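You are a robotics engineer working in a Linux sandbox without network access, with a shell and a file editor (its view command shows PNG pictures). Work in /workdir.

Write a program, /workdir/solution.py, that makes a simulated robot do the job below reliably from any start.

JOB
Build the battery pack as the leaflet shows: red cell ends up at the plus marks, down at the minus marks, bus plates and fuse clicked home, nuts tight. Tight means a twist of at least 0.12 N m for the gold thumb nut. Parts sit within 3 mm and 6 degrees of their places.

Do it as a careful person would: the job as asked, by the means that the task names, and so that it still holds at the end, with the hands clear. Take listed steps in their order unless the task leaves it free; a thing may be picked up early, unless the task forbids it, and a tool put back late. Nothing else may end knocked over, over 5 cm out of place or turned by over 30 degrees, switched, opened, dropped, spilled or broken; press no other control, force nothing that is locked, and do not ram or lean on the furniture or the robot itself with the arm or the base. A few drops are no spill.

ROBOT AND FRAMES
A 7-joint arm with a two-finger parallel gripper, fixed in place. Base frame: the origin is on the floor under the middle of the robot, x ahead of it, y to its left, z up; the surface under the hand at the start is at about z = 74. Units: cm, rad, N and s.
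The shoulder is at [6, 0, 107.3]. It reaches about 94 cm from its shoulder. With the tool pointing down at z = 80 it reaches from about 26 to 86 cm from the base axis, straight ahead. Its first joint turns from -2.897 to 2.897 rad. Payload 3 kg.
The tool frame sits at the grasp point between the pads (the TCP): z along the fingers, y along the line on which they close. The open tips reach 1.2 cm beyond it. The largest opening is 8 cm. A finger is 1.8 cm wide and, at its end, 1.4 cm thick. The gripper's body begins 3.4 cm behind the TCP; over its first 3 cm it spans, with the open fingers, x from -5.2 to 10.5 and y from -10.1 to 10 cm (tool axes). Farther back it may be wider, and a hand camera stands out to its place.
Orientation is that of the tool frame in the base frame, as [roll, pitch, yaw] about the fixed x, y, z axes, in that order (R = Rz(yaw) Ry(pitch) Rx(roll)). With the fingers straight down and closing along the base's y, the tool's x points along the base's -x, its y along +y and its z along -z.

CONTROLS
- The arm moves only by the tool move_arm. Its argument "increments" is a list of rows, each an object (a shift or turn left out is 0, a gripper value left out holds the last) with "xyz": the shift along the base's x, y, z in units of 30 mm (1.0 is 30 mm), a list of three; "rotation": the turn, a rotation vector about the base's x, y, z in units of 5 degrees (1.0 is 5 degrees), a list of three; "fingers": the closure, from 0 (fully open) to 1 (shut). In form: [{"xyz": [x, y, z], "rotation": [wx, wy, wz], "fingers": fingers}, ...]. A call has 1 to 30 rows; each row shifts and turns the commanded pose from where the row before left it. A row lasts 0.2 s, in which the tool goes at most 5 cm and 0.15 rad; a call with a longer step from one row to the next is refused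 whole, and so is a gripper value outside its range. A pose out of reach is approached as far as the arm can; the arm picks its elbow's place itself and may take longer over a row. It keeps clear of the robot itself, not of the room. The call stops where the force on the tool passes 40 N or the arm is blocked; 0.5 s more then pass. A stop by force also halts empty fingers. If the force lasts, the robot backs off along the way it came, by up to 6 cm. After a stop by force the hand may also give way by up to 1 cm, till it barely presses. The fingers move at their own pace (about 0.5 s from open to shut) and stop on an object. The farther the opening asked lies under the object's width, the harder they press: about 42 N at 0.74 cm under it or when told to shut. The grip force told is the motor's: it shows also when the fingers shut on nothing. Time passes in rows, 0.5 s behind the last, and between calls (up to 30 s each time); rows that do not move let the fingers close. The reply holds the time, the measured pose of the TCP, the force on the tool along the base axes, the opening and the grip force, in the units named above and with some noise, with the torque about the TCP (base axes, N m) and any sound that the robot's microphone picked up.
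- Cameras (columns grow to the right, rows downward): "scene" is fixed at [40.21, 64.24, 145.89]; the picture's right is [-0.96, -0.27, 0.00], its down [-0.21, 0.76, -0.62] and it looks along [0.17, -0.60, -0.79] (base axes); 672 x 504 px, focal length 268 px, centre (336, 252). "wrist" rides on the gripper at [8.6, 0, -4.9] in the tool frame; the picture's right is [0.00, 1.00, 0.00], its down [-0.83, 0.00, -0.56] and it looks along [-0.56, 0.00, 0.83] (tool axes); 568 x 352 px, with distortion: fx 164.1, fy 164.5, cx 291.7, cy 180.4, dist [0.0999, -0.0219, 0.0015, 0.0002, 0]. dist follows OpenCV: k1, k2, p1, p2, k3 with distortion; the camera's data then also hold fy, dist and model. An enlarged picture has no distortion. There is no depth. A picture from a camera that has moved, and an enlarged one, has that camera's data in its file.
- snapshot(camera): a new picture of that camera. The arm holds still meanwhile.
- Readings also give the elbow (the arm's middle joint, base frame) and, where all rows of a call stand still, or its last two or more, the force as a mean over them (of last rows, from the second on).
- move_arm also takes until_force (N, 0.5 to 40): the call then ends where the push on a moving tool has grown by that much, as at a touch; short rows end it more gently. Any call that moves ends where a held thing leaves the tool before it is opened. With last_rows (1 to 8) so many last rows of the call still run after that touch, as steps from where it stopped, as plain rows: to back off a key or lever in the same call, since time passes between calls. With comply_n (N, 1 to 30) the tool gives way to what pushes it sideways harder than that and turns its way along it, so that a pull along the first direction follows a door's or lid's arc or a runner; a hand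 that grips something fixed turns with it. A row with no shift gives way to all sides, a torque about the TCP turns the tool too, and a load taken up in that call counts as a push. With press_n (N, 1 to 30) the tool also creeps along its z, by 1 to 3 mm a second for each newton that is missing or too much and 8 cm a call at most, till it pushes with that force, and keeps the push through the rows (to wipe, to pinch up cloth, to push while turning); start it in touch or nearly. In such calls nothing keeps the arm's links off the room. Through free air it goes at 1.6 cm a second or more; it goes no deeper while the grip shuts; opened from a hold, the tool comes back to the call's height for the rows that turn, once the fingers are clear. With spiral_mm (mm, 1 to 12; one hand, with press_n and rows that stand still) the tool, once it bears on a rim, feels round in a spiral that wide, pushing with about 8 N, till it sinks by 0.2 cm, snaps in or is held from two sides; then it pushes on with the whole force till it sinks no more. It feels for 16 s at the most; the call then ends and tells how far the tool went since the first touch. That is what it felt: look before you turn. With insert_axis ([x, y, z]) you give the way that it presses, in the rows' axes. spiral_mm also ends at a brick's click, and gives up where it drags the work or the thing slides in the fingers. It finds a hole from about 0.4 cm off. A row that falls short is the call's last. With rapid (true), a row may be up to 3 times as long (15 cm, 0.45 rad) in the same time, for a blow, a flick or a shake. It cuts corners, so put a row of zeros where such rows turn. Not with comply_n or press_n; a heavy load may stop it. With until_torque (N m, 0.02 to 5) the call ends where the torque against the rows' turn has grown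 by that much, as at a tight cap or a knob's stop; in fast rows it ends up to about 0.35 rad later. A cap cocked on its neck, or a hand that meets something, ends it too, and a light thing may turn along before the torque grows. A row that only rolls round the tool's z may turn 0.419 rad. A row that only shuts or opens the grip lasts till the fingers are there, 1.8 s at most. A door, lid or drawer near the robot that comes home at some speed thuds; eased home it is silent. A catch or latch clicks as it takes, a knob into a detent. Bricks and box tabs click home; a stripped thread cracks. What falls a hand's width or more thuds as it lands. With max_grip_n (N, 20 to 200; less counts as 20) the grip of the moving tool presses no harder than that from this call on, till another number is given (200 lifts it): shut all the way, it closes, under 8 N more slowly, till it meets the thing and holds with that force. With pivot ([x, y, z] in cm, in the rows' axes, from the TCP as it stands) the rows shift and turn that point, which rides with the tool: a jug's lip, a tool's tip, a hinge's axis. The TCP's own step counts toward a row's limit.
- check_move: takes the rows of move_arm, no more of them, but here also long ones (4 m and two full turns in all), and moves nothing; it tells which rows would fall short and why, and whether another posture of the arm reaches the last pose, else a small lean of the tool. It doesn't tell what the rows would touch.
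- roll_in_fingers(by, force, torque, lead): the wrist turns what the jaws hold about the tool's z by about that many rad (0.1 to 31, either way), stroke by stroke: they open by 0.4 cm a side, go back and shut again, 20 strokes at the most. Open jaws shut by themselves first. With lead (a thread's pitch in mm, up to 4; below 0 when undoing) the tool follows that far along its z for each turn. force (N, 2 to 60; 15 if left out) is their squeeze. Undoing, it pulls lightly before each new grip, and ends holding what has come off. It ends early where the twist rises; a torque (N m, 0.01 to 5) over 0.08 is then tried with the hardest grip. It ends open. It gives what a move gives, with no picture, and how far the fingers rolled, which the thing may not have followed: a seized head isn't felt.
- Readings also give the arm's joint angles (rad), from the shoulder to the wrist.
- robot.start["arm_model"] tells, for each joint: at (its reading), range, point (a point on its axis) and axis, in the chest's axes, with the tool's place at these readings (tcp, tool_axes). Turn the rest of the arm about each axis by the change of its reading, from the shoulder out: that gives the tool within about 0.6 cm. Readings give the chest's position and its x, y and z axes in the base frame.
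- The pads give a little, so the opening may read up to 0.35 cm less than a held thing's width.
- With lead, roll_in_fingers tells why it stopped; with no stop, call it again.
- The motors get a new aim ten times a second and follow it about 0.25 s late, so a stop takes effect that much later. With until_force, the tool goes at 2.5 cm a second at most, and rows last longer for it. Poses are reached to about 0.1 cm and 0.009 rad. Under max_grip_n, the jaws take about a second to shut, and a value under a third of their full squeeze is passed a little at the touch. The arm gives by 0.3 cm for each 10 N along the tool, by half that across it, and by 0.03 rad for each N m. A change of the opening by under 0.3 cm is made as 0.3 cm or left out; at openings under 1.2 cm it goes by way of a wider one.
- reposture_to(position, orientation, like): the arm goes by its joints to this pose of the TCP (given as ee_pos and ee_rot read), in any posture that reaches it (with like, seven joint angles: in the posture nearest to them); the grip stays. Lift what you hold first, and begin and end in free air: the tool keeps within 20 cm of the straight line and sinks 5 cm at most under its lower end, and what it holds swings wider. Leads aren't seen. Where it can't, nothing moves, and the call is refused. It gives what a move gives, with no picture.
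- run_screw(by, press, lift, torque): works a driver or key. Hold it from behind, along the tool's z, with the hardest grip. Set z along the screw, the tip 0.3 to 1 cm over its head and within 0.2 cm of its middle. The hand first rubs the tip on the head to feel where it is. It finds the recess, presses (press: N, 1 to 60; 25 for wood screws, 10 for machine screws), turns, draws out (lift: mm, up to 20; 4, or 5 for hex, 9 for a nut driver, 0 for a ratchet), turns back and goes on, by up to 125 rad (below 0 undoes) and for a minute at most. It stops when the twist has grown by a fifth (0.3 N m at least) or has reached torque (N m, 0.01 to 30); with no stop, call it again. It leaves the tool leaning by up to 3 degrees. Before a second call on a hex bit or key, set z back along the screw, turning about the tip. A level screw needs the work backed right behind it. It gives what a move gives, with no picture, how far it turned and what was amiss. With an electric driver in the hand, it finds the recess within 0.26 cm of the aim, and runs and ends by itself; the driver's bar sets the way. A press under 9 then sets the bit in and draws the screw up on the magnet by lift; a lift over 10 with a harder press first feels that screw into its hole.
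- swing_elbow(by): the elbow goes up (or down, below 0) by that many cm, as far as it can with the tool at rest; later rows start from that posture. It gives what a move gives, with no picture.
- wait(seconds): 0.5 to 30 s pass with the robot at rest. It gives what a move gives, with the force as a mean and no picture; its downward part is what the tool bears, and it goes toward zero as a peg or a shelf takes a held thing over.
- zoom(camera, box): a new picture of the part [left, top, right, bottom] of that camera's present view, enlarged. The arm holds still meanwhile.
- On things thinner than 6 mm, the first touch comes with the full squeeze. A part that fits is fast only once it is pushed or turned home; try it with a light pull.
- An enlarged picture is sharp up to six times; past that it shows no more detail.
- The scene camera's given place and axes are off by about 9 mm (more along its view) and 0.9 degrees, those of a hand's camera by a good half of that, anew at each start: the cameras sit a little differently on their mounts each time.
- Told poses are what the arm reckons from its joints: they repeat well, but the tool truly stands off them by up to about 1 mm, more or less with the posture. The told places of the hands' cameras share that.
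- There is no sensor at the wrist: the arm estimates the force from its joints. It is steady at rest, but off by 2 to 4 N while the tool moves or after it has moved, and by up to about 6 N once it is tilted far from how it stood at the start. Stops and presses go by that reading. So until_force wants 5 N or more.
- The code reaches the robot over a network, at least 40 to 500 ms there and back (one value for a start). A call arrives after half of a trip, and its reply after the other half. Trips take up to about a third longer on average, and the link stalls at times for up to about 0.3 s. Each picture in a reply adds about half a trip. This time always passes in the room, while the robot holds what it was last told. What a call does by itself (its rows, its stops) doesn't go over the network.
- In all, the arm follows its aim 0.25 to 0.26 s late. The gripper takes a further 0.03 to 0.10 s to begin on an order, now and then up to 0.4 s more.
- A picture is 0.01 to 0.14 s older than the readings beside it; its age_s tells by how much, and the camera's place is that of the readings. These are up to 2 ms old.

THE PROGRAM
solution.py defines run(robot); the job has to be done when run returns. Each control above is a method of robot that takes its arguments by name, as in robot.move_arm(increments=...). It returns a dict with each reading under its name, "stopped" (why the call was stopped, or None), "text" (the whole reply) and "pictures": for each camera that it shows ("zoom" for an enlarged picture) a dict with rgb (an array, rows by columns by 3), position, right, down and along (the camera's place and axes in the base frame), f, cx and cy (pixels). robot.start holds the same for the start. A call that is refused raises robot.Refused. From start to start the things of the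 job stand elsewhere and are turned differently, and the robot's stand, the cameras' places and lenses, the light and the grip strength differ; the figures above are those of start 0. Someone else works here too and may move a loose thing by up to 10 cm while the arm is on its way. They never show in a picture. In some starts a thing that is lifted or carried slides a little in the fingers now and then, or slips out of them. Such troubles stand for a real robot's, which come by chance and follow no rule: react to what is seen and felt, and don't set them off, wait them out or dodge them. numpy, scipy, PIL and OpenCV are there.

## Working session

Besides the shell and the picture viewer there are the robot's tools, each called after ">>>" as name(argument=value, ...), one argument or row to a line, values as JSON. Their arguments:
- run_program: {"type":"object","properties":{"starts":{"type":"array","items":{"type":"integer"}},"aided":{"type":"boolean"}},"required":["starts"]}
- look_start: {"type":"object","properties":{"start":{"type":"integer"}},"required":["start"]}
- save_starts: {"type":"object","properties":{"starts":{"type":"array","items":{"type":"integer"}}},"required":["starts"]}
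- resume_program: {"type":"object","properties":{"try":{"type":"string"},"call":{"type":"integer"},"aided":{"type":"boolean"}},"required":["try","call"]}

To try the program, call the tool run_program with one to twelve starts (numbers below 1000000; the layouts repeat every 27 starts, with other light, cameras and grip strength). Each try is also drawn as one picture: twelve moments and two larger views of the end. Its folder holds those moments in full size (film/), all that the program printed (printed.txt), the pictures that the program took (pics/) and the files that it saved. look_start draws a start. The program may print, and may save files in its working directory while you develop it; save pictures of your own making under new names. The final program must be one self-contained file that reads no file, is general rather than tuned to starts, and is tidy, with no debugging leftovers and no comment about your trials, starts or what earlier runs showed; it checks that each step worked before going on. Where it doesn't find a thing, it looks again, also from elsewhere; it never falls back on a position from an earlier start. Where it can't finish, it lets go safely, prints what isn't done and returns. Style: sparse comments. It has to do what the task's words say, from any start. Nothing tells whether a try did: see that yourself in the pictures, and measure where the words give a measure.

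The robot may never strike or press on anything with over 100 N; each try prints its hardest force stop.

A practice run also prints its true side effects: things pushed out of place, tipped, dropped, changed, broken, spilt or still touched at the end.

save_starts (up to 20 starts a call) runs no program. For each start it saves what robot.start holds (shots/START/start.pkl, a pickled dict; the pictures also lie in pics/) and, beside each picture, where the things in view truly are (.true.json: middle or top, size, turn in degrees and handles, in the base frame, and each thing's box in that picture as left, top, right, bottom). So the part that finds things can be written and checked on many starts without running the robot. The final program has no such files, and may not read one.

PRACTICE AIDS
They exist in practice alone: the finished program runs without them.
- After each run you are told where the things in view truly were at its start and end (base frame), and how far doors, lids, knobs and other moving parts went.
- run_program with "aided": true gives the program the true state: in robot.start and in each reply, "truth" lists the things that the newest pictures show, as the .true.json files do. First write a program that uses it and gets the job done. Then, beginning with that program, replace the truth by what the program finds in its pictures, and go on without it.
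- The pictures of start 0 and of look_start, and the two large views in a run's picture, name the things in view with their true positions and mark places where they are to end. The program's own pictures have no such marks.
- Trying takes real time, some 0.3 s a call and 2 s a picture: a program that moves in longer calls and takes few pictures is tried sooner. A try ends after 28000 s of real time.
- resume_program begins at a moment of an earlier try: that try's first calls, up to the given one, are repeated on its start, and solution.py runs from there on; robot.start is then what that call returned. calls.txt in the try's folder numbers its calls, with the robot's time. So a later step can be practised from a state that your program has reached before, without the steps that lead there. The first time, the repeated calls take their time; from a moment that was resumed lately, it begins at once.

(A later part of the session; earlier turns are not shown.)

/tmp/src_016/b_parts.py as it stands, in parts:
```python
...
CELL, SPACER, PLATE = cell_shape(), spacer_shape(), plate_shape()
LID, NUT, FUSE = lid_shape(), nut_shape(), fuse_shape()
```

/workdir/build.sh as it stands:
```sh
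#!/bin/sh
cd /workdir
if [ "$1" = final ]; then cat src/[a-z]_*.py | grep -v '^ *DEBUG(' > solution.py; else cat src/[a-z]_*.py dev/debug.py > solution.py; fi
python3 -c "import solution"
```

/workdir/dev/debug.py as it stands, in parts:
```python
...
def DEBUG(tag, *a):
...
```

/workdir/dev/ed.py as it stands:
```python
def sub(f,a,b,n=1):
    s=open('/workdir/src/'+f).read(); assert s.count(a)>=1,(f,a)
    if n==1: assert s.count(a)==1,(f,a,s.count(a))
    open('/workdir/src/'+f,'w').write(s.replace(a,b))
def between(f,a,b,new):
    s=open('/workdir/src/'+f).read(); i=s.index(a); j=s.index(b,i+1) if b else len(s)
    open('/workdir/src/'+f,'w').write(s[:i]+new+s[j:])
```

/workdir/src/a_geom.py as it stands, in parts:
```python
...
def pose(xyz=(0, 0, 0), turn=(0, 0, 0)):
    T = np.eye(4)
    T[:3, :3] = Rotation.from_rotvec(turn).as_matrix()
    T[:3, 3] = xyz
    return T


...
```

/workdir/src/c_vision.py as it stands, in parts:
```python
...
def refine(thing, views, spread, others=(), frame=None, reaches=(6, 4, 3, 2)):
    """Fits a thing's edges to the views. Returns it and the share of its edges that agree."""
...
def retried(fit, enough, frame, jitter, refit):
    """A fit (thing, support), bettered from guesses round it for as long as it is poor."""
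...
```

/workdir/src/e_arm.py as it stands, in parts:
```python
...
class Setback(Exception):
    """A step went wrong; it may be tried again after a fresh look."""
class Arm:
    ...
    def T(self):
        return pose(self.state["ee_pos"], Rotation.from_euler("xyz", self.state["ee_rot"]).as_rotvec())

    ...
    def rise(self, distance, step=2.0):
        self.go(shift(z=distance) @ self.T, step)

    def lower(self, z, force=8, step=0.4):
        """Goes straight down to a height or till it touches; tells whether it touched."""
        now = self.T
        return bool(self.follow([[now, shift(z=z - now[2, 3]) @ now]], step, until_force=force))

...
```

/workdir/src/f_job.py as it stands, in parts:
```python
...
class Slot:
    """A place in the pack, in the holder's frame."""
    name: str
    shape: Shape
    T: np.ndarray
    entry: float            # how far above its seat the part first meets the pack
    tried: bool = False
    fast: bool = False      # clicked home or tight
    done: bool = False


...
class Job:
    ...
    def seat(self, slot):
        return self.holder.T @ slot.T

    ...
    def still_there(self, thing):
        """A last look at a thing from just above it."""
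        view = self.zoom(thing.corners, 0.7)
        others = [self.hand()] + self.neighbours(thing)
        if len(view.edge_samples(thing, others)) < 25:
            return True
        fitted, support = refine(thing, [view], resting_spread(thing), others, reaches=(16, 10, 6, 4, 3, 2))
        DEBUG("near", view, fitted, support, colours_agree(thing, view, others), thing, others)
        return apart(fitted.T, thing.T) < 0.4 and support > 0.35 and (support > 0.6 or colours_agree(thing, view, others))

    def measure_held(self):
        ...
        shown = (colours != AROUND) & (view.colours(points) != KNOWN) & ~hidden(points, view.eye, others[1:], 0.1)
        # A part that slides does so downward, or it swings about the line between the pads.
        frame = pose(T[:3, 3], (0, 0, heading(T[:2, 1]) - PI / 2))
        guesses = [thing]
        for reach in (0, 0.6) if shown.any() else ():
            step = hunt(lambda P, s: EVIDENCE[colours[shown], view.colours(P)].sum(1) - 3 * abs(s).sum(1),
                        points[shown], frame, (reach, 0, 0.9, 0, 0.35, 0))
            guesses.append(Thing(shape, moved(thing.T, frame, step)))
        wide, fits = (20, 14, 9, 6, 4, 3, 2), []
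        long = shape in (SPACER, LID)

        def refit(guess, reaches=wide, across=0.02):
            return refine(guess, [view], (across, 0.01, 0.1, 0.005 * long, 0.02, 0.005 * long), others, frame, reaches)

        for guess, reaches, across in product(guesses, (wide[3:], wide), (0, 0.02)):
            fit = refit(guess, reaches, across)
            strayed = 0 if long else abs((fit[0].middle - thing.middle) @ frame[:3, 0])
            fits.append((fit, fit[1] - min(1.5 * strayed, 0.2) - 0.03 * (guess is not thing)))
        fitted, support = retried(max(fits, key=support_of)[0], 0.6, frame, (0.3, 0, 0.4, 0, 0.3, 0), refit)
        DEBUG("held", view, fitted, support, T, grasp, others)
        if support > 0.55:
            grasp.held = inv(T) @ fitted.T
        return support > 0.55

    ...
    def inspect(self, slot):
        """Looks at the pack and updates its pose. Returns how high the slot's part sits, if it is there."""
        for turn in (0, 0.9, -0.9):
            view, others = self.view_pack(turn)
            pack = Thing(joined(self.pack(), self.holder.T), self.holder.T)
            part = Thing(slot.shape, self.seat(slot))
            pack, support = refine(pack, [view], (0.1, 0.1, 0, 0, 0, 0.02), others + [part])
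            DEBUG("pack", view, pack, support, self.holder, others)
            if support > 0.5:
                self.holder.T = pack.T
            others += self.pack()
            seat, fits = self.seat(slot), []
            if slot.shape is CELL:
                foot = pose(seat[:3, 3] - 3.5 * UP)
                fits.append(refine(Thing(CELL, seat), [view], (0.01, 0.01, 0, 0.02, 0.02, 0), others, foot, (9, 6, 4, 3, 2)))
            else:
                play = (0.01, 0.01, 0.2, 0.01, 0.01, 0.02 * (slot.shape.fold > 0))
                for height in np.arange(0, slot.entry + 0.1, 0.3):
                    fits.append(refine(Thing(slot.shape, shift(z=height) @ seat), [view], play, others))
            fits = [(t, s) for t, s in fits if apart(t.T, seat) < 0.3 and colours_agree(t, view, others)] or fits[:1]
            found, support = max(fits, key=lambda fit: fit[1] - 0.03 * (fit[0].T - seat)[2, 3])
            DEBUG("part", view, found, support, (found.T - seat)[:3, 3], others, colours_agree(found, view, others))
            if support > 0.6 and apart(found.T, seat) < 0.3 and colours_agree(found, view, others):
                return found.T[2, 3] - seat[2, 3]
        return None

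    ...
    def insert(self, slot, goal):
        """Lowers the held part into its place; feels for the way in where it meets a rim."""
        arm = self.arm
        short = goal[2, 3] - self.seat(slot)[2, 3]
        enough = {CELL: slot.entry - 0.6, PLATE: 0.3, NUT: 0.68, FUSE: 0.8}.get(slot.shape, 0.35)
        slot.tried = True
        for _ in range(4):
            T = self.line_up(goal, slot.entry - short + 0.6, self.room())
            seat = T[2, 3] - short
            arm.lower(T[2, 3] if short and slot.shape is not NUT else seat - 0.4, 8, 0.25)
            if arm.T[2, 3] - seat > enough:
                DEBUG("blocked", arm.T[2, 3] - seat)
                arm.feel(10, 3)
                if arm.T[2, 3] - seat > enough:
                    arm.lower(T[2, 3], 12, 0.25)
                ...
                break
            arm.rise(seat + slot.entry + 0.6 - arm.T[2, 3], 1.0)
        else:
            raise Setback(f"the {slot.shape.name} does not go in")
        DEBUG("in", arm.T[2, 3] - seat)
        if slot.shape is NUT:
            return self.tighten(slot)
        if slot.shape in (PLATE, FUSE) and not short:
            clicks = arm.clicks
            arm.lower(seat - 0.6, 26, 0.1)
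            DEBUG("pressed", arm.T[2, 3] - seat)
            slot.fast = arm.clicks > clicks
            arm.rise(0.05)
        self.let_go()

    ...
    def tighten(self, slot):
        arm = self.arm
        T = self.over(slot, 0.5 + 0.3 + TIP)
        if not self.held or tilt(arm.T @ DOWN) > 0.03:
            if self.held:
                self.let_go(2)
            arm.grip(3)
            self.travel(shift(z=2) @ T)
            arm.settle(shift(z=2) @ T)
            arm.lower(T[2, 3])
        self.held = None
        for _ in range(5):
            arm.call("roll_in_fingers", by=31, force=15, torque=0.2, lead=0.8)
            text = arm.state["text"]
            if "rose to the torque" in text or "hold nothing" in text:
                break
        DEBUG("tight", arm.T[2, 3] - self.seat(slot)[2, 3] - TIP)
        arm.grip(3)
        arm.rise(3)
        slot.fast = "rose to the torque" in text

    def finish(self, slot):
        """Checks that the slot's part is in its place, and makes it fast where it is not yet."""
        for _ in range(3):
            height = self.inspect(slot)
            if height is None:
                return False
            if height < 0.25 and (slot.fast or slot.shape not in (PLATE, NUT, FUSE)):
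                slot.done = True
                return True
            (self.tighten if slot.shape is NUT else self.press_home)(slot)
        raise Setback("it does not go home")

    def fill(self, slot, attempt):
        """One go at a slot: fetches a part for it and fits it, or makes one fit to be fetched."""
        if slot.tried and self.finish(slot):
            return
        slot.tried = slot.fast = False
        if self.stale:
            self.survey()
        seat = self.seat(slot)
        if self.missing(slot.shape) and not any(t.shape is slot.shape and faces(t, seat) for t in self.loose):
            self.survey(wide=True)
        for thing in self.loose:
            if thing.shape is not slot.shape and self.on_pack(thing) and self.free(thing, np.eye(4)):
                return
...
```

View /tmp/m.png

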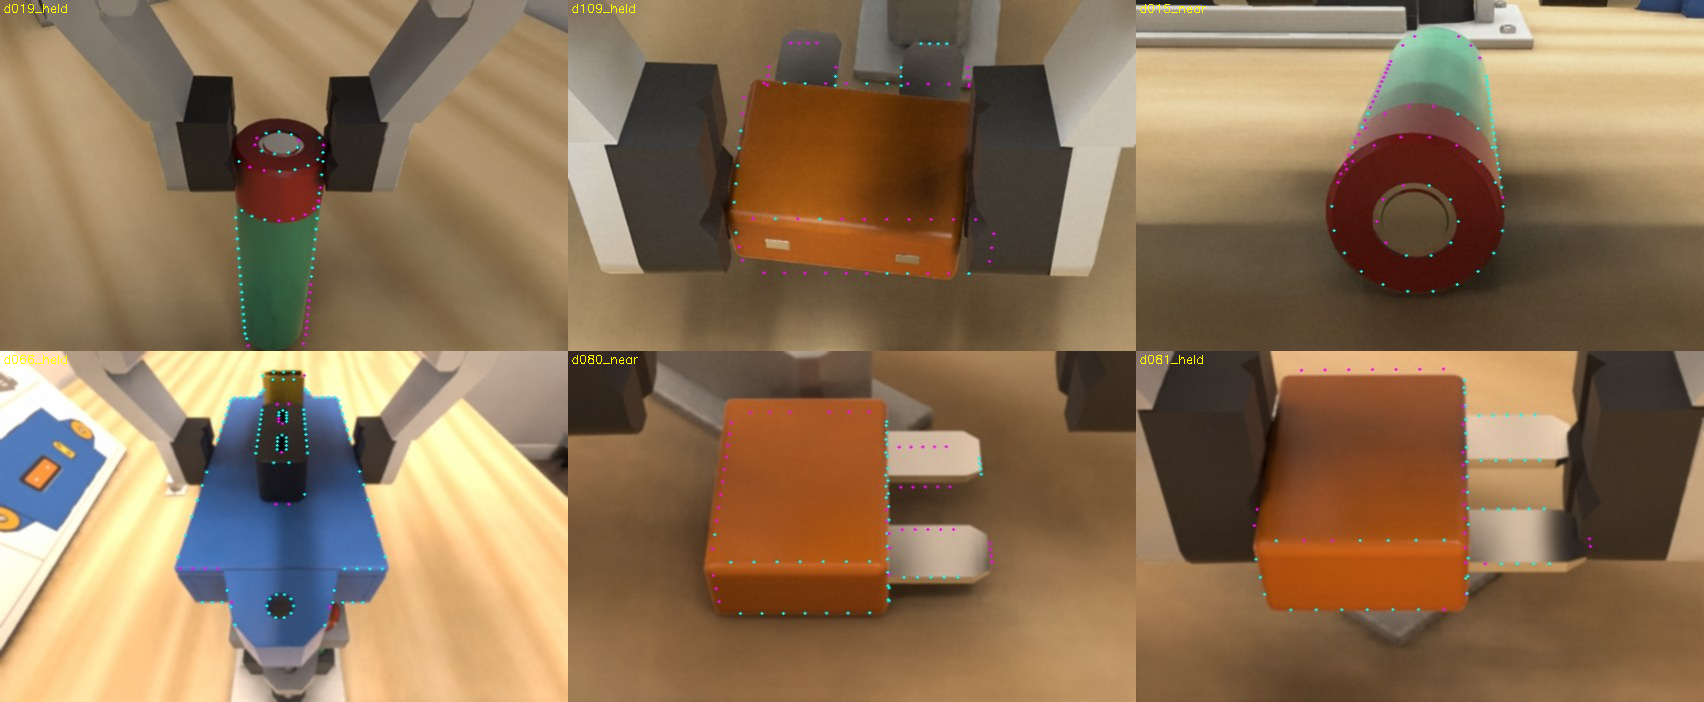

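```bash
cd /workdir; cat runs/01[567]*/log.txt | grep -o "heard: [a-z ,]*" | sort | uniq -c; python3 - <<'E'
import sys; sys.path.insert(0,'dev')
from ed import *
between('f_job.py','''        wide, fits = (20''','''        DEBUG("held"''','''        wide, fits = (20, 14, 9, 6, 4, 3, 2), []
        long = shape in (SPACER, LID)

        def refit(guess, reaches=wide, across=0.02, twist=0.005 * long):
            return refine(guess, [view], (across, 0.01, 0.1, twist, 0.02, twist), others, frame, reaches)

        for guess, reaches, across in product(guesses, (wide[3:], wide), (0, 0.02)):
            fit = refit(guess, reaches, across)
            strayed = 0 if long else abs((fit[0].middle - thing.middle) @ frame[:3, 0])
            fits.append((fit, fit[1] - min(1.5 * strayed, 0.2) - 0.03 * (guess is not thing)))
        fitted, support = retried(max(fits, key=support_of)[0], 0.6, frame, (0.3, 0, 0.4, 0, 0.3, 0), refit)
        twisted = retried(refit(fitted, twist=0.02), 0.6, frame, (0.3, 0, 0.4, 0.1, 0.3, 0.1), lambda t: refit(t, twist=0.02))
        if twisted[1] > support + 0.1:
            fitted, support = twisted
''')
sub('f_job.py','support > 0.35 and (support > 0.6 or','support > 0.35 and (support > 0.5 or')
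sub('f_job.py','''    fast: bool = False      # clicked home or tight
''','''    clicks: int = 0         # those heard before the part went in
    tight: bool = False
''')
sub('f_job.py','''Returns how high the slot's part sits, if it is there.''','''Returns the slot's part, if it is there.''')
sub('f_job.py','''                return found.T[2, 3] - seat[2, 3]
''','''                return found
''')
sub('f_job.py','''        slot.tried = True
''','''        slot.tried, slot.clicks = True, arm.clicks
''')
sub('f_job.py','''            clicks = arm.clicks
            arm.lower(seat - 0.6, 26, 0.1)
            DEBUG("pressed", arm.T[2, 3] - seat)
            slot.fast = arm.clicks > clicks
            arm.rise(0.05)
''','''            arm.lower(seat - 2, 27, 0.1)
            DEBUG("pressed", arm.T[2, 3] - seat)
            arm.rise(0.05)
''')
sub('f_job.py','''        clicks = arm.clicks
        arm.lower(self.seat(slot)[2, 3] + top - 0.8, 32, 0.15)
        slot.fast = arm.clicks > clicks or arm.T[2, 3] < self.seat(slot)[2, 3] + top + 0.1
''','''        arm.lower(self.seat(slot)[2, 3] + top - 2.5, 33 if slot.shape in (PLATE, FUSE) else 15, 0.12)
''')
sub('f_job.py','slot.fast = "rose to the torque" in text','slot.tight = "rose to the torque" in text')
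between('f_job.py','    def finish(self','    def fill(','''    def fast(self, slot):
        """Whether the slot's part has clicked home or is tight, if it is of a kind that must."""
        return self.arm.clicks > slot.clicks if slot.shape in (PLATE, FUSE) else slot.tight or slot.shape is not NUT

    def finish(self, slot):
        """Checks that the slot's part is in its place, and makes it fast where it is not yet."""
        for goes_left in (3, 2, 1, 0):
            part = self.inspect(slot)
            if part is None:
                return False
            height = (part.T - self.seat(slot))[2, 3]
            slot.done = height < 0.27 and self.fast(slot)
            if slot.done:
                return True
            if goes_left:
                (self.tighten if slot.shape is NUT else self.press_home)(slot)
        if slot.shape is NUT or self.arm.clicks > slot.clicks:
            raise Setback("it does not go home")
        slot.tried = False
        self.loose.append(part)
        return True

''')
sub('f_job.py','slot.tried = slot.fast = False','slot.tried = slot.tight = False')
E
./build.sh; grep -h " part d" runs/017_start{10,29,30}/log.txt | awk '{print $6}' | tr -d '],' | sort -n | uniq -c | tr '\n' ';'
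```

```text
     32 heard: snap
      2 heard: thud
      1 -0.01;     26 -0.0;      1 0.03;      1 0.04;      3 0.05;      3 0.06;      3 0.07;      3 0.08;      2 0.09;      1 0.1;      1 0.11;      2 0.12;      1 0.13;      1 0.15;      1 0.16;      1 0.17;      1 0.18;      1 0.21;      1 0.22;      1 0.24;      1 0.68;      1 0.74;
```

>>> run_program(
  starts=[7,11,12,33,35,40],
)

```text
start 7: the program ran to its end; ended at 1089 s after 567 calls; force stops 1, the hardest at 42 N; side effects: none; picture: runs/018_start7/film.png
truly, at the start (base frame, cm): lithium cell middle [42.6, 37.2, 77.5], turned 29.0 degrees; lithium cell middle [58.3, 28.7, 77.9], turned 90.0 degrees; lithium cell middle [58.3, 33.5, 77.9], turned 90.0 degrees; lithium cell middle [53.5, 28.7, 77.9], turned 90.0 degrees; lithium cell middle [66.3, 41.7, 77.5], turned 62.0 degrees; lithium cell middle [63.1, 28.7, 77.9], turned 90.0 degrees; lithium cell middle [63.1, 33.5, 77.9], turned 90.0 degrees; lithium cell middle [67.9, 28.7, 77.9], turned 90.0 degrees; grey cell spacer middle [40.6, 8.1, 75.0], turned -84.0 degrees; blue pack lid middle [61.6, -6.9, 75.7], turned -112.0 degrees; copper bus plate middle [67.8, 20.0, 74.6], turned -66.0 degrees; copper bus plate middle [67.0, 13.3, 74.6], turned -90.0 degrees; gold thumb nut middle [48.3, 6.7, 74.6], turned -52.0 degrees; gold thumb nut middle [73.6, 19.2, 74.6], turned -144.0 degrees; orange fuse middle [69.1, 4.7, 74.4], turned 125.0 degrees; cell holder middle [56.0, 12.0, 79.4], turned -90.0 degrees
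truly, at the end (base frame, cm): lithium cell middle [54.7, 10.7, 78.4], turned 18.0 degrees; lithium cell middle [54.7, 15.7, 78.4], turned 54.0 degrees; lithium cell middle [54.7, 8.2, 78.4], turned 104.0 degrees; lithium cell middle [54.7, 13.2, 78.4], turned 75.0 degrees; grey cell spacer middle [56.0, 12.0, 81.6], turned -90.0 degrees; blue pack lid middle [56.0, 12.0, 83.5], turned -90.0 degrees; gold thumb nut middle [56.1, 18.2, 84.1], turned -83.0 degrees; gold thumb nut middle [56.0, 5.8, 84.1], turned -144.0 degrees; orange fuse middle [56.0, 13.0, 85.3], turned -90.0 degrees; cell holder middle [56.0, 12.0, 79.4], turned -90.0 degrees; battery pack leaflet middle [86.9, 15.2, 87.3], turned -90.0 degrees
[1088] The pack is built.

start 11: the program ran to its end; ended at 1113 s after 558 calls; force stops 1, the hardest at 45 N; side effects: none; picture: runs/018_start11/film.png
truly, at the start (base frame, cm): lithium cell middle [38.2, 39.8, 77.5], turned 146.0 degrees; lithium cell middle [58.3, 33.7, 77.9], turned 90.0 degrees; lithium cell middle [58.3, 38.5, 77.9], turned 90.0 degrees; lithium cell middle [53.5, 33.7, 77.9], turned 90.0 degrees; lithium cell middle [57.9, 47.7, 77.5], turned 104.0 degrees; lithium cell middle [63.1, 33.7, 77.9], turned 90.0 degrees; lithium cell middle [63.1, 38.5, 77.9], turned 90.0 degrees; lithium cell middle [67.9, 33.7, 77.9], turned 90.0 degrees; grey cell spacer middle [43.3, 6.7, 75.0], turned 71.0 degrees; blue pack lid middle [63.8, -8.3, 75.7], turned -82.0 degrees; copper bus plate middle [65.1, 26.8, 74.6], turned -120.0 degrees; copper bus plate middle [65.9, 17.2, 74.6], turned -169.0 degrees; gold thumb nut middle [56.3, 2.0, 74.6], turned -77.0 degrees; gold thumb nut middle [70.2, 7.7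, 74.6], turned -76.0 degrees; orange fuse middle [72.6, -0.6, 74.5], turned -156.0 degrees; cell holder middle [56.0, 17.0, 79.4], turned -90.0 degrees
truly, at the end (base frame, cm): lithium cell middle [54.8, 15.7, 78.4], turned 30.0 degrees; lithium cell middle [54.7, 20.7, 78.4], turned 60.0 degrees; lithium cell middle [54.8, 13.2, 78.4], turned 91.0 degrees; lithium cell middle [54.7, 18.2, 78.4], turned 76.0 degrees; grey cell spacer middle [56.0, 17.0, 81.6], turned 90.0 degrees; blue pack lid middle [56.0, 17.0, 83.5], turned -90.0 degrees; gold thumb nut middle [56.0, 10.8, 84.1], turned -112.0 degrees; gold thumb nut middle [56.0, 23.2, 84.1], turned -68.0 degrees; orange fuse middle [56.0, 18.1, 85.3], turned -90.0 degrees; cell holder middle [56.0, 17.0, 79.4], turned -90.0 degrees; battery pack leaflet middle [89.1, 11.3, 87.3], turned -83.0 degrees
[1112] The pack is built.

start 12: the program ran to its end; ended at 1325 s after 601 calls; force stops 1, the hardest at 40 N; side effects: none; picture: runs/018_start12/film.png
truly, at the start (base frame, cm): lithium cell middle [18.0, 74.9, 77.5], turned 73.0 degrees; lithium cell middle [24.5, 65.1, 77.9], turned 135.0 degrees; lithium cell middle [21.1, 68.4, 77.9], turned 135.0 degrees; lithium cell middle [21.1, 61.7, 77.9], turned 135.0 degrees; lithium cell middle [32.5, 77.8, 77.5], turned 175.0 degrees; lithium cell middle [27.9, 68.4, 77.9], turned 135.0 degrees; lithium cell middle [24.5, 71.8, 77.9], turned 135.0 degrees; lithium cell middle [31.3, 71.8, 77.9], turned 135.0 degrees; grey cell spacer middle [47.8, 31.3, 75.0], turned 127.0 degrees; blue pack lid middle [53.4, 44.6, 75.7], turned -47.0 degrees; copper bus plate middle [36.0, 66.9, 74.6], turned -31.0 degrees; copper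 bus plate middle [44.5, 62.4, 74.6], turned -51.0 degrees; gold thumb nut middle [34.1, 42.9, 74.6], turned -123.0 degrees; gold thumb nut middle [45.9, 44.0, 74.6], turned -40.0 degrees; orange fuse middle [49.5, 56.6, 74.4], turned 33.0 degrees; cell holder middle [34.6, 51.6, 79.4], turned -45.0 degrees
truly, at the end (base frame, cm): lithium cell middle [34.7, 49.8, 78.4], turned 28.0 degrees; lithium cell middle [31.2, 53.4, 78.4], turned 102.0 degrees; lithium cell middle [36.5, 48.0, 78.4], turned 145.0 degrees; lithium cell middle [32.9, 51.6, 78.4], turned 124.0 degrees; grey cell spacer middle [34.7, 51.6, 81.6], turned 135.0 degrees; blue pack lid middle [34.7, 51.6, 83.5], turned -45.0 degrees; gold thumb nut middle [30.3, 56.0, 84.1], turned -106.0 degrees; gold thumb nut middle [39.1, 47.2, 84.1], turned -89.0 degrees; orange fuse middle [33.9, 52.3, 85.3], turned -45.0 degrees; cell holder middle [34.7, 51.6, 79.4], turned -45.0 degrees; battery pack leaflet middle [53.3, 79.4, 87.3], turned -37.0 degrees
[505] bus plate 1: the bus plate is no longer where it was seen
[1325] The pack is built.

start 33: the program ran to its end; ended at 1141 s after 767 calls; force stops 0; side effects: none; picture: runs/018_start33/film.png
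truly, at the start (base frame, cm): lithium cell middle [20.3, 64.7, 77.5], turned 2.0 degrees; lithium cell middle [37.1, 62.4, 77.5], turned 92.0 degrees; lithium cell middle [31.7, 72.0, 77.9], turned 135.0 degrees; lithium cell middle [31.7, 65.2, 77.9], turned 135.0 degrees; lithium cell middle [38.5, 78.8, 77.9], turned 135.0 degrees; lithium cell middle [37.9, 68.6, 77.9], turned -78.0 degrees; lithium cell middle [35.1, 75.4, 77.9], turned 135.0 degrees; lithium cell middle [41.9, 75.4, 77.9], turned 135.0 degrees; grey cell spacer middle [46.0, 36.8, 75.0], turned -159.0 degrees; blue pack lid middle [34.2, 52.3, 75.7], turned -20.0 degrees; copper bus plate middle [48.4, 69.8, 74.6], turned 19.0 degrees; copper bus plate middle [56.2, 62.0, 74.6], turned 139.0 degrees; gold thumb nut middle [50.1, 61.1, 74.6], turned 70.0 degrees; gold thumb nut middle [56.4, 43.8, 74.6], turned 64.0 degrees; orange fuse middle [54.7, 55.6, 74.4], turned 127.0 degrees
truly, at the end (base frame, cm): lithium cell middle [45.3, 53.4, 78.4], turned -28.0 degrees; lithium cell middle [43.5, 58.7, 78.4], turned -28.0 degrees; lithium cell middle [48.8, 53.5, 78.4], turned 90.0 degrees; lithium cell middle [47.1, 55.2, 78.4], turned 45.0 degrees; lithium cell middle [41.8, 57.0, 78.4], turned -93.0 degrees; lithium cell middle [47.1, 51.7, 78.4], turned 162.0 degrees; lithium cell middle [43.5, 55.2, 78.4], turned 180.0 degrees; grey cell spacer middle [45.3, 55.2, 81.6], turned -45.0 degrees; blue pack lid middle [34.2, 52.3, 75.7], turned -20.0 degrees; copper bus plate middle [43.5, 57.0, 82.5], turned -45.0 degrees; copper bus plate middle [65.5, 63.1, 74.6], turned 145.0 degrees; gold thumb nut middle [50.1, 61.1, 74.6], turned 70.0 degrees; gold thumb nut middle [56.4, 43.8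, 74.6], turned 64.0 degrees; orange fuse middle [54.7, 55.6, 74.4], turned 127.0 degrees; cell holder middle [45.3, 55.2, 79.4], turned -45.0 degrees; black lead plug middle [3.1, 89.8, 74.5], turned -45.0 degrees
[527] bus plate 1: the bus plate is no longer where it was seen
[630] bus plate 2: no way to take hold of a bus plate
[673] bus plate 2: no way to take hold of a bus plate
[731] bus plate 2: no way to take hold of a bus plate
[788] bus plate 2: no way to take hold of a bus plate
[844] bus plate 2: no way to take hold of a bus plate
[900] bus plate 2: no way to take hold of a bus plate
[955] bus plate 2: no way to take hold of a bus plate
[1011] bus plate 2: no way to take hold of a bus plate
[1069] bus plate 2: no way to take hold of a bus plate
[1126] bus plate 2: no way to take hold of a bus plate
[1141] Not done: bus plate 2; lid; nut 1; nut 2; fuse

start 35: the program ran to its end; ended at 1243 s after 954 calls; force stops 0; side effects: none; picture: runs/018_start35/film.png
truly, at the start (base frame, cm): lithium cell middle [62.3, 26.3, 77.5], turned -49.0 degrees; lithium cell middle [73.6, 17.0, 75.4], turned -152.0 degrees; lithium cell middle [73.3, 28.5, 77.9], turned 90.0 degrees; lithium cell middle [68.5, 23.7, 77.9], turned 90.0 degrees; lithium cell middle [83.7, 36.5, 77.5], turned 93.0 degrees; lithium cell middle [77.5, 17.2, 75.0], turned 0.0 degrees; lithium cell middle [78.1, 28.5, 77.9], turned 90.0 degrees; lithium cell middle [82.9, 23.7, 77.9], turned 90.0 degrees; grey cell spacer middle [64.6, -18.0, 75.0], turned -64.0 degrees; blue pack lid middle [76.0, -14.5, 75.7], turned -96.0 degrees; copper bus plate middle [84.1, 14.4, 74.6], turned -60.0 degrees; copper bus plate middle [87.1, 2.1, 74.6], turned -96.0 degrees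; gold thumb nut middle [80.4, 2.7, 74.6], turned -59.0 degrees; gold thumb nut middle [87.3, -3.6, 74.6], turned 118.0 degrees; orange fuse middle [84.3, -16.6, 74.4], turned -9.0 degrees
truly, at the end (base frame, cm): 
[162] the part left the fingers
[324] the part left the fingers
[659] red-up cell at (-3.75, 1.25): the part left the fingers
[800] red-up cell at (-3.75, -1.25): the part left the fingers
[1243] Not done: red-up cell at (1.25, 1.25); red-up cell at (1.25, -1.25); red-down cell at (-1.25, 1.25); red-down cell at (-1.25, -1.25); red-down cell at (3.75, 1.25); red-down cell at (3.75, -1.25); spacer; bus plate 1; bus plate 2; lid; nut 1; nut 2; fuse

start 40: the program ran to its end; ended at 1113 s after 609 calls; force stops 0; side effects: none; picture: runs/018_start40/film.png
truly, at the start (base frame, cm): lithium cell middle [23.3, 57.5, 75.0], turned -45.0 degrees; lithium cell middle [35.1, 61.5, 77.9], turned 135.0 degrees; lithium cell middle [31.7, 64.9, 77.9], turned 135.0 degrees; lithium cell middle [31.7, 58.1, 77.9], turned 135.0 degrees; lithium cell middle [43.3, 77.7, 77.5], turned 76.0 degrees; lithium cell middle [38.5, 64.9, 77.9], turned 135.0 degrees; lithium cell middle [35.1, 68.3, 77.9], turned 135.0 degrees; lithium cell middle [41.9, 68.3, 77.9], turned 135.0 degrees; grey cell spacer middle [51.0, 27.1, 75.0], turned -7.0 degrees; blue pack lid middle [63.1, 38.6, 75.7], turned -41.0 degrees; copper bus plate middle [44.4, 61.2, 74.6], turned -166.0 degrees; copper bus plate middle [53.2, 58.2, 74.6], turned -143.0 degrees; gold thumb nut middle [55.7, 46.6, 74.6], turned -46.0 degrees; gold thumb nut middle [60.8, 53.3, 74.6], turned -140.0 degrees; orange fuse middle [62.9, 48.1, 74.4], turned -96.0 degrees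; cell holder middle [45.3, 48.1, 79.4], turned -45.0 degrees
truly, at the end (base frame, cm): lithium cell middle [45.3, 46.2, 78.4], turned -120.0 degrees; lithium cell middle [41.7, 49.8, 78.4], turned 101.0 degrees; lithium cell middle [47.0, 44.5, 78.4], turned 163.0 degrees; lithium cell middle [43.5, 48.0, 78.4], turned 118.0 degrees; grey cell spacer middle [45.3, 48.0, 81.6], turned 135.0 degrees; blue pack lid middle [45.3, 48.0, 83.5], turned -45.0 degrees; gold thumb nut middle [40.9, 52.4, 84.1], turned 131.0 degrees; gold thumb nut middle [49.6, 43.6, 84.1], turned -161.0 degrees; orange fuse middle [44.6, 48.7, 85.3], turned -45.0 degrees; cell holder middle [45.3, 48.0, 79.4], turned -45.0 degrees; battery pack leaflet middle [72.8, 64.7, 87.3], turned -51.0 degrees
[1113] The pack is built.
```

```bash
cd /workdir; cat > dev/o.sh <<'E'
#!/bin/sh
python3 /workdir/dev/odd.py "$@" | sed -E "s/'the tool went since the first touch: (\[[^]]*\])'.*/went \1/; s/, fuse stand//; s/ yaw [-0-9.]+//; s/; the commanded pose.*//; s/, 'stopped: the twist at the wrist rose to the torque asked for'/ TIGHT/" | cut -c1-190
E
chmod +x dev/o.sh; dev/o.sh 018_start7 018_start11 018_start12 018_start40; sed -n '1,/slot 2 /p' runs/018_start35/log.txt | grep -v "pack d\|touch" | sed -E "s/holder \[.*'fuse stand'[^]]*\]//; s/'lid.*//; s/; the commanded pose.*//" | cut -c1-250
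```

```text
== 018_start11
[83] survey d001 [jig, leaflet, tray] cell:8 lid:1 bus plate:2 fuse:1 spacer:1 nut:2
[137] held d005 d [0.3, 0.06, -0.17] [0.0, -1.0, 0.0] sup 0.85
[292] near d023 cell [53.58, 33.81, 78.05] tilt 179.2 d [0.0, 0.02, 0.0] sup 0.64 col 1.00
[362] part d031 [0.02, -0.02, -0.0] sup 0.61 tilt 179.4 True
   [814] z 84.84 w 2.68 F [1.8, 0.4, 1.6] ['fingers rolled: 4.677', 'strokes: 4' TIGHT]
[1010] plan cost 5.1/8.7 w 3.3 open 4.6 [72.8, -0.5, 75.5] turn 24 lean 10 -> [50.1, -11.2, 75.5] turn 14 lean 10
[1016] near d073 fuse [73.07, -0.89, 74.49] tilt 90.0 d [0.07, 0.01, 0.0] sup 0.57 col 1.00
[1022] held d074 d [0.15, -0.01, -0.28] [0.0, 4.7, -0.0] sup 0.76
[1068] blocked 1.23
   [1072] z 87.14 w 2.83 F [1.5, 0.1, 1.6] [went [0.12, -0.05, -0.69]
[1085] part d080 [-0.14, 0.04, 0.23] sup 0.53 tilt 0.4 True
!!! The pack is built.
== 018_start12
[81] survey d001 [jig, leaflet, tray] cell:8 lid:1 bus plate:2 fuse:1 spacer:1 nut:2
[500] near d048 bus plate [35.89, 66.84, 74.06] tilt 0.0 d [0.0, 0.0, 0.0] sup 0.00 col 0.00
[505] relook d049 bus plate [35.7, 66.69, 74.06] tilt 0.0 d [-0.19, -0.15, 0.0] sup 0.01 col 0.00
!!! bus plate 1: the bus plate is no longer where it was seen
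[553] survey d050 [jig, tray, leaflet] lid:1 bus plate:2 fuse:1 nut:2
[713] blocked 0.85
   [731] z 85.34 w 1.57 F [-1.1, 5.1, 6.6] [went [0.05, -0.17, -0.19]
   [973] z 85.78 w 2.62 F [-2.5, 0.6, 0.3] ['fingers rolled: 1.257', 'strokes: 2' TIGHT]
[1254] plan cost 3.3/7.0 w 2.86 open 4.2 [50.2, 55.6, 75.9] turn -108 lean 40 -> [35.0, 53.3, 87.1] turn 163 lean -50
[1260] near d077 fuse [49.21, 56.88, 74.5] tilt 90.0 d [-0.05, -0.1, 0.0] sup 0.57 col 1.00
[1265] held d078 d [-0.14, -0.01, 0.1] [-0.0, -5.2, 0.0] sup 0.82
[1284] blocked 1.1
   [1288] z 87.18 w 2.82 F [-3.1, 2.7, 1.5] [went [-0.2, -0.15, -0.72]
!!! The pack is built.
== 018_start40
[77] survey d001 [jig, leaflet, tray] cell:8 lid:1 bus plate:2 fuse:1 spacer:1 nut:2
[117] near d003 cell [23.35, 57.58, 75.1] tilt 90.0 d [0.0, 0.03, 0.0] sup 0.50 col 1.00
[272] plan cost 2.6/5.5 w 2.08 open 3.4 [43.3, 77.9, 81.0] turn 176 lean 30 -> [45.3, 46.4, 81.9] turn -5 lean 30
[285] held d023 d [0.07, 0.06, -0.34] [-0.8, 0.0, -0.5] sup 0.83
   [826] z 85.26 w 2.58 F [-0.1, 0.9, -0.6] ['fingers rolled: 4.782', 'strokes: 4' TIGHT]
[1041] near d077 fuse [63.28, 48.07, 74.5] tilt 90.0 d [-0.0, -0.01, 0.0] sup 0.63 col 1.00
[1068] plan cost 3.5/6.2 w 2.86 open 4.2 [33.4, 38.3, 75.8] turn 80 lean 52 -> [45.6, 49.7, 86.6] turn 173 lean -38
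[1091] blocked 1.28
   [1095] z 87.27 w 2.81 F [0.0, 1.5, -2.0] [went [0.02, -0.1, -0.7]
!!! The pack is built.
== 018_start7
[80] survey d001 [jig, leaflet, tray] cell:8 lid:1 bus plate:2 fuse:1 spacer:1 nut:2
   [798] z 85.04 w 2.57 F [0.8, 0.1, -1.4] ['fingers rolled: 0.716', 'strokes: 2' TIGHT]
[1004] near d073 fuse [68.77, 4.42, 74.45] tilt 90.0 d [-0.0, -0.01, 0.0] sup 0.66 col 1.00
!!! The pack is built.
[80] survey d001  ['cell[73.6, 16.9, 75.4]t85', 'cell[77.4, 17.1, 75.1]t90', 'cell[82.8, 23.7, 78.0]t180', 'cell[83.6, 36.6, 77.6]t0', 'cell[68.4, 23.8, 78.0]t178', 'cell[73.2, 28.5, 78.0]t180', 'cell[62.2, 26.3, 77.6]t0', 'cell[78.1, 28.6, 78.0]t178
[115] relook d002 cell [73.54, 17.05, 75.44] yaw -86.1 tilt 85.4 d [-0.02, 0.11, 0.0] sup 0.83 col 1.07
[115] plan cost 3.2/4.2 w 2.08 open 2.4 [73.5, 18.0, 75.7] turn 79 lean -0 -> [54.5, 13.3, 75.4] turn 165 lean -5
[119] near d003 cell [73.55, 17.05, 75.44] yaw -86.1 tilt 85.4 d [0.0, 0.0, 0.0] sup 0.80 col 1.00
[124] held d004 d [0.16, -0.01, -0.14] [-0.0, 0.6, -0.0] sup 0.79
[131] held d005 d [-0.01, 0.06, -0.02] [-0.0, -2.3, -0.0] sup 0.80
[151] relook d006 cell [77.42, 17.26, 75.09] yaw -90.2 tilt 90.0 d [0.0, 0.13, 0.0] sup 0.89 col 1.13
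[151] plan cost 0.2/1.3 w 2.08 open 3.4 [77.4, 18.3, 75.4] turn 75 lean -0 -> [56.6, 0.7, 75.4] turn -1 lean -0
[155] near d007 cell [77.41, 17.26, 75.09] yaw -90.6 tilt 90.0 d [-0.02, 0.0, 0.0] sup 0.80 col 1.00
[160] held d008 d [-0.0, -0.0, -0.04] [0.0, -0.4, -0.0] sup 0.78
   [162] z 86.31 w 0.0 F [-0.4, -0.3, -1.1] ['stopped in row 7: the held thing left the tool
!!! the part left the fingers
[203] survey d009  ['cell[71.0, 19.9, 75.2]t90', 'cell[55.4, 13.3, 75.1]t90', 'cell[83.6, 36.6, 77.6]t0', 'cell[82.8, 23.7, 78.0]t180', 'cell[73.2, 28.5, 78.0]t180', 'cell[78.0, 28.5, 78.0]t180', 'cell[68.4, 23.7, 78.0]t180', 'cell[62.2, 26.3, 77.6]t
[233] relook d010 cell [73.3, 28.55, 77.95] yaw 0.0 tilt 180.0 d [0.06, 0.04, 0.0] sup 0.88 col 0.82
[233] plan cost 0.0/1.0 w 2.08 open 3.4 [73.3, 28.6, 80.2] turn 22 lean -0 -> [55.6, 0.7, 79.8] turn 14 lean -0
[238] near d011 cell [73.35, 28.57, 77.95] yaw 0.0 tilt 180.0 d [0.05, 0.02, 0.0] sup 0.74 col 1.00
[243] held d012 d [0.03, 0.02, -0.1] [0.0, 1.2, -0.0] sup 0.88
[248] held d013 d [0.0, -0.06, 0.01] [-0.0, -1.0, -0.0] sup 0.85
[269] relook d014 cell [68.47, 23.74, 77.95] yaw 0.0 tilt 180.0 d [0.04, 0.06, 0.0] sup 0.80 col 0.80
[269] plan cost 0.0/1.4 w 2.08 open 3.4 [68.5, 23.7, 80.2] turn 24 lean -0 -> [52.3, 22.8, 79.8] turn 19 lean -0
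[273] near d015 cell [68.5, 23.78, 77.95] yaw 0.0 tilt 180.0 d [0.04, 0.04, 0.0] sup 0.83 col 1.00
[279] held d016 d [0.05, -0.01, -0.04] [0.0, 1.3, -0.0] sup 0.90
[283] held d017 d [0.01, 0.03, 0.0] [0.0, -0.8, -0.0] sup 0.89
[302] relook d018 cell [71.05, 19.93, 75.15] yaw -1.9 tilt 89.9 d [0.04, -0.01, 0.0] sup 0.88 col 1.01
[310] relook d019 cell [82.88, 23.78, 77.95] yaw 0.0 tilt 180.0 d [0.1, 0.07, 0.0] sup 0.88 col 0.92
[310] plan cost 0.6/3.3 w 2.08 open 3.4 [82.9, 23.8, 80.4] turn 28 lean -20 -> [61.7, 41.7, 80.0] turn 38 lean -20
[316] near d020 cell [82.9, 23.77, 77.95] yaw 0.0 tilt 180.0 d [0.02, -0.01, 0.0] sup 0.86 col 1.00
[321] held d021 d [0.03, 0.03, -0.1] [0.0, 1.5, -0.0] sup 0.84
   [324] z 88.74 w 0.0 F [-0.3, 0.0, -0.7] ['stopped in row 10: the held thing left the tool
!!! the part left the fingers
[366] survey d022  ['cell[71.0, 20.0, 75.1]t90', 'cell[55.4, 13.3, 75.1]t90', 'cell[83.6, 36.6, 77.6]t0', 'cell[78.2, 26.1, 76.3]t84', 'cell[55.6, 0.7, 77.6]t180', 'cell[62.2, 26.3, 77.6]t0', 'cell[78.0, 28.5, 78.0]t180', 'cell[52.4, 22.7, 77.6]t180'
[396] relook d023 cell [62.24, 26.36, 77.55] yaw 0.0 tilt 0.0 d [-0.0, 0.05, 0.0] sup 0.85 col 0.82
[396] plan cost 0.0/1.6 w 2.08 open 3.4 [62.2, 26.4, 79.8] turn 35 lean -0 -> [58.6, 32.3, 79.8] turn 29 lean -0
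[401] near d024 cell [62.25, 26.36, 77.55] yaw 0.0 tilt 0.0 d [0.0, -0.0, 0.0] sup 0.80 col 1.00
[406] held d025 d [0.0, -0.01, -0.05] [0.0, 0.1, -0.0] sup 0.91
[410] held d026 d [-0.0, 0.0, 0.05] [-0.0, -0.0, 0.0] sup 0.91
[426] relook d027 cell [71.02, 20.0, 75.09] yaw -1.4 tilt 90.0 d [-0.01, 0.05, 0.0] sup 0.89 col 1.05
[426] plan cost 5.6/8.0 w 7.0 open 8.0 [71.0, 20.0, 75.6] turn -108 lean -0 -> [61.8, 7.1, 75.6] turn -7 lean -0
[436] near d028 cell [71.03, 19.86, 75.09] yaw -1.9 tilt 90.0 d [0.01, -0.14, 0.0] sup 0.55 col 1.00
[441] held d029 d [-0.01, 0.01, -0.1] [-0.0, -0.0, 0.0] sup 0.71
[448] held d030 d [0.16, -0.06, -0.12] [0.3, 0.0, 1.1] sup 0.90
[466] relook d031 cell [55.4, 13.28, 75.09] yaw 0.7 tilt 90.0 d [0.01, 0.01, 0.0] sup 0.86 col 0.99
[466] plan cost 2.8/6.1 w 2.08 open 3.4 [57.3, 13.3, 75.7] turn -14 lean 40 -> [52.5, -9.4, 79.4] turn 102 lean -50
[473] near d032 cell [55.46, 13.35, 75.09] yaw 0.4 tilt 90.0 d [0.06, 0.07, 0.0] sup 0.91 col 1.00
[478] held d033 d [0.02, -0.01, -0.03] [0.0, -1.1, -0.0] sup 0.98
[485] held d034 d [0.02, 0.06, -0.11] [0.0, 2.8, 0.0] sup 0.96
[508] relook d035 cell [78.1, 28.62, 77.95] yaw 0.0 tilt 180.0 d [0.11, 0.09, 0.0] sup 0.79 col 0.82
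[508] plan cost 0.3/2.8 w 2.08 open 3.4 [78.1, 28.6, 80.3] turn 23 lean -10 -> [64.9, 41.7, 79.9] turn 10 lean -10
[513] near d036 cell [78.11, 28.62, 77.95] yaw 0.0 tilt 180.0 d [0.01, 0.0, 0.0] sup 0.83 col 1.00
[518] held d037 d [0.04, -0.01, -0.04] [0.0, 1.0, -0.0] sup 0.86
[523] held d038 d [0.02, -0.01, -0.0] [-0.0, 0.1, 0.0] sup 0.89
[540] relook d039 cell [78.23, 26.12, 76.3] yaw -0.2 tilt 84.4 d [0.05, 0.01, 0.0] sup 0.85 col 0.87
[540] plan cost 1.9/5.4 w 2.08 open 3.4 [80.8, 26.1, 77.5] turn -19 lean -20 -> [55.9, 19.6, 76.1] turn 159 lean -14
[545] near d040 cell [78.22, 26.05, 76.3] yaw 0.5 tilt 84.4 d [-0.01, -0.06, 0.0] sup 0.59 col 1.00
[550] held d041 d [0.14, -0.09, -0.16] [-0.2, 2.0, -0.9] sup 0.82
[560] held d042 d [-0.03, 0.07, 0.05] [-0.1, 0.2, 0.0] sup 0.83
[576] relook d043 cell [61.95, 7.12, 75.09] yaw 90.5 tilt 90.0 d [0.11, 0.06, 0.0] sup 0.88 col 0.98
[576] plan cost 0.1/1.6 w 2.08 open 3.4 [62.0, 7.1, 75.4] turn 83 lean -0 -> [61.8, 7.1, 75.4] turn -7 lean -0
[580] near d044 cell [61.95, 7.16, 75.09] yaw 90.8 tilt 90.0 d [-0.0, 0.04, 0.0] sup 0.71 col 0.00
[586] held d045 d [0.02, 0.05, -0.1] [0.0, 0.2, 0.0] sup 0.81
[592] held d046 d [-0.0, -0.09, 0.0] [0.0, -0.4, 0.0] sup 0.84
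[611] relook d047 cell [58.51, 19.56, 75.09] yaw 180.0 tilt 90.0 d [-0.14, -0.09, 0.0] sup 0.89 col 0.98
[611] plan cost 0.5/2.4 w 2.08 open 3.4 [60.4, 19.6, 75.4] turn 160 lean -0 -> [58.6, 17.8, 75.4] turn 72 lean -0
[616] near d048 cell [58.45, 19.61, 75.09] yaw -179.7 tilt 90.0 d [-0.05, 0.05, 0.0] sup 0.66 col 0.00
[621] held d049 d [0.0, 0.02, -0.09] [-0.0, 0.2, -0.0] sup 0.80
[628] held d050 d [-0.0, 0.01, 0.02] [-0.0, -0.4, -0.0] sup 0.80
[638] slot 0 red-up cell at (-3.75, 1.25) [0.0, 0.5, 0.3, 2.2, -0.3, 0.5, -1.0] t 638.0
[644] relook d051 cell [58.59, 32.25, 77.55] yaw 0.2 tilt 0.0 d [-0.0, 0.0, 0.0] sup 0.87 col 0.82
[644] plan cost 0.0/1.7 w 2.08 open 3.4 [58.6, 32.3, 79.8] turn 28 lean -0 -> [72.2, 10.8, 80.7] turn 111 lean -0
[649] near d052 cell [58.58, 32.24, 77.55] yaw 0.2 tilt 0.0 d [-0.0, -0.01, 0.0] sup 0.88 col 1.00
[654] held d053 d [-0.01, 0.02, -0.04] [0.0, 0.5, -0.0] sup 0.89
   [659] z 91.48 w 0.0 F [-0.3, 1.4, -0.3] ['heard: thud', 'stopped in row 18: the held thing left the tool
!!! red-up cell at (-3.75, 1.25): the part left the fingers
[668] part d054 [0.0, 0.01, -0.0] sup 0.18 tilt 0.2 False
[672] part d055 [0.16, -0.09, -0.0] sup 0.24 tilt 3.0 False
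[678] part d056 [0.08, 0.04, -0.0] sup 0.34 tilt 1.5 False
[715] survey d057  ['cell[68.9, 17.9, 75.1]t90', 'cell[58.6, 19.6, 75.1]t90', 'cell[61.8, 7.1, 75.1]t90', 'cell[83.6, 36.6, 77.6]t0', 'cell[64.7, 41.7, 77.6]t180', 'cell[55.6, 0.7, 77.6]t180', 'cell[52.5, -8.6, 77.6]t0', 'cell[52.4, 22.7, 77.6]t180',
[740] relook d058 cell [52.52, -8.61, 77.55] yaw 0.0 tilt 0.0 d [0.05, 0.03, 0.0] sup 0.98 col 0.87
[740] plan cost 0.1/1.8 w 2.08 open 3.4 [52.5, -8.6, 79.8] turn 25 lean -0 -> [72.2, 10.7, 80.7] turn 111 lean -0
[744] near d059 cell [52.48, -8.6, 77.55] yaw 0.0 tilt 0.0 d [-0.03, 0.01, 0.0] sup 0.99 col 1.00
[750] held d060 d [0.02, -0.04, 0.0] [-0.0, 0.5, 0.0] sup 0.92
[756] held d061 d [-0.0, 0.08, -0.02] [-0.0, -0.1, 0.0] sup 0.88
[768] in 0.03
[778] part d062 [0.13, 0.01, -0.0] sup 0.95 tilt 1.6 True
[778] slot 1 red-up cell at (-3.75, -1.25) [0.1, 0.4, -0.0, 1.9, 0.0, 0.9, 0.1] t 778.3
[784] relook d063 cell [83.69, 36.56, 77.55] yaw 0.0 tilt 0.0 d [0.06, -0.02, 0.0] sup 0.98 col 0.97
[784] plan cost 2.2/6.5 w 2.08 open 3.4 [83.7, 36.6, 80.9] turn 5 lean -29 -> [69.7, 10.7, 83.7] turn 200 lean -29
[789] near d064 cell [83.69, 36.53, 77.55] yaw 0.0 tilt 0.0 d [0.0, -0.03, 0.0] sup 0.77 col 1.00
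[794] held d065 d [-0.02, -0.07, -0.07] [0.0, 0.3, -0.0] sup 0.94
   [800] z 92.51 w 0.0 F [0.4, 0.2, -2.5] ['heard: thud', 'stopped in row 3: the held thing left the tool
!!! red-up cell at (-3.75, -1.25): the part left the fingers
[808] part d066 [-0.07, 0.08, -0.0] sup 0.41 tilt 1.9 False
[812] part d067 [0.07, 0.01, -0.0] sup 0.67 tilt 1.1 False
[818] part d068 [-0.06, 0.03, -0.0] sup 0.49 tilt 1.1 False
[855] survey d069  ['cell[68.9, 17.9, 75.1]t90', 'cell[58.7, 19.6, 75.1]t90', 'cell[61.9, 7.1, 75.1]t90', 'cell[76.5, 38.4, 75.1]t90', 'cell[55.6, 0.8, 77.6]t180', 'cell[64.7, 41.8, 77.6]t180', 'cell[52.4, 22.7, 77.6]t180', 
[878] relook d070 cell [68.94, 17.93, 75.14] yaw 166.5 tilt 90.4 d [0.08, -0.0, 0.0] sup 0.83 col 1.05
[878] plan cost 4.1/7.7 w 2.08 open 3.4 [66.4, 18.5, 76.1] turn -31 lean -29 -> [53.2, -9.1, 80.1] turn -19 lean 61
[884] near d071 cell [69.01, 17.9, 75.14] yaw 166.5 tilt 90.4 d [0.08, -0.03, 0.0] sup 0.57 col 1.00
[889] held d072 d [0.15, 0.03, -0.07] [-0.6, 2.0, -1.2] sup 0.83
[895] held d073 d [0.02, 0.02, 0.05] [0.0, 0.7, -0.0] sup 0.88
[917] relook d074 cell [52.35, -8.74, 77.55] yaw 149.7 tilt 0.0 d [0.01, -0.18, 0.0] sup 0.99 col 0.84
[917] plan cost 0.1/3.8 w 2.08 open 3.4 [52.4, -8.7, 79.8] turn 26 lean -0 -> [69.7, 10.7, 82.5] turn 5 lean -0
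[922] near d075 cell [52.37, -8.73, 77.55] yaw 149.7 tilt 0.0 d [0.01, 0.01, 0.0] sup 0.98 col 1.00
[927] held d076 d [-0.0, -0.04, -0.1] [-0.0, -0.0, -0.0] sup 0.92
[932] held d077 d [0.0, 0.02, 0.04] [-0.0, 0.1, 0.0] sup 0.97
[942] in 1.73
[950] part d078 [0.02, -0.01, -0.0] sup 0.95 tilt 0.1 True
[950] slot 2 red-up cell at (1.25, 1.25) [0.2, 0.4, -0.1, 1.9, 0.0, 0.9, 0.1] t 949.9
```

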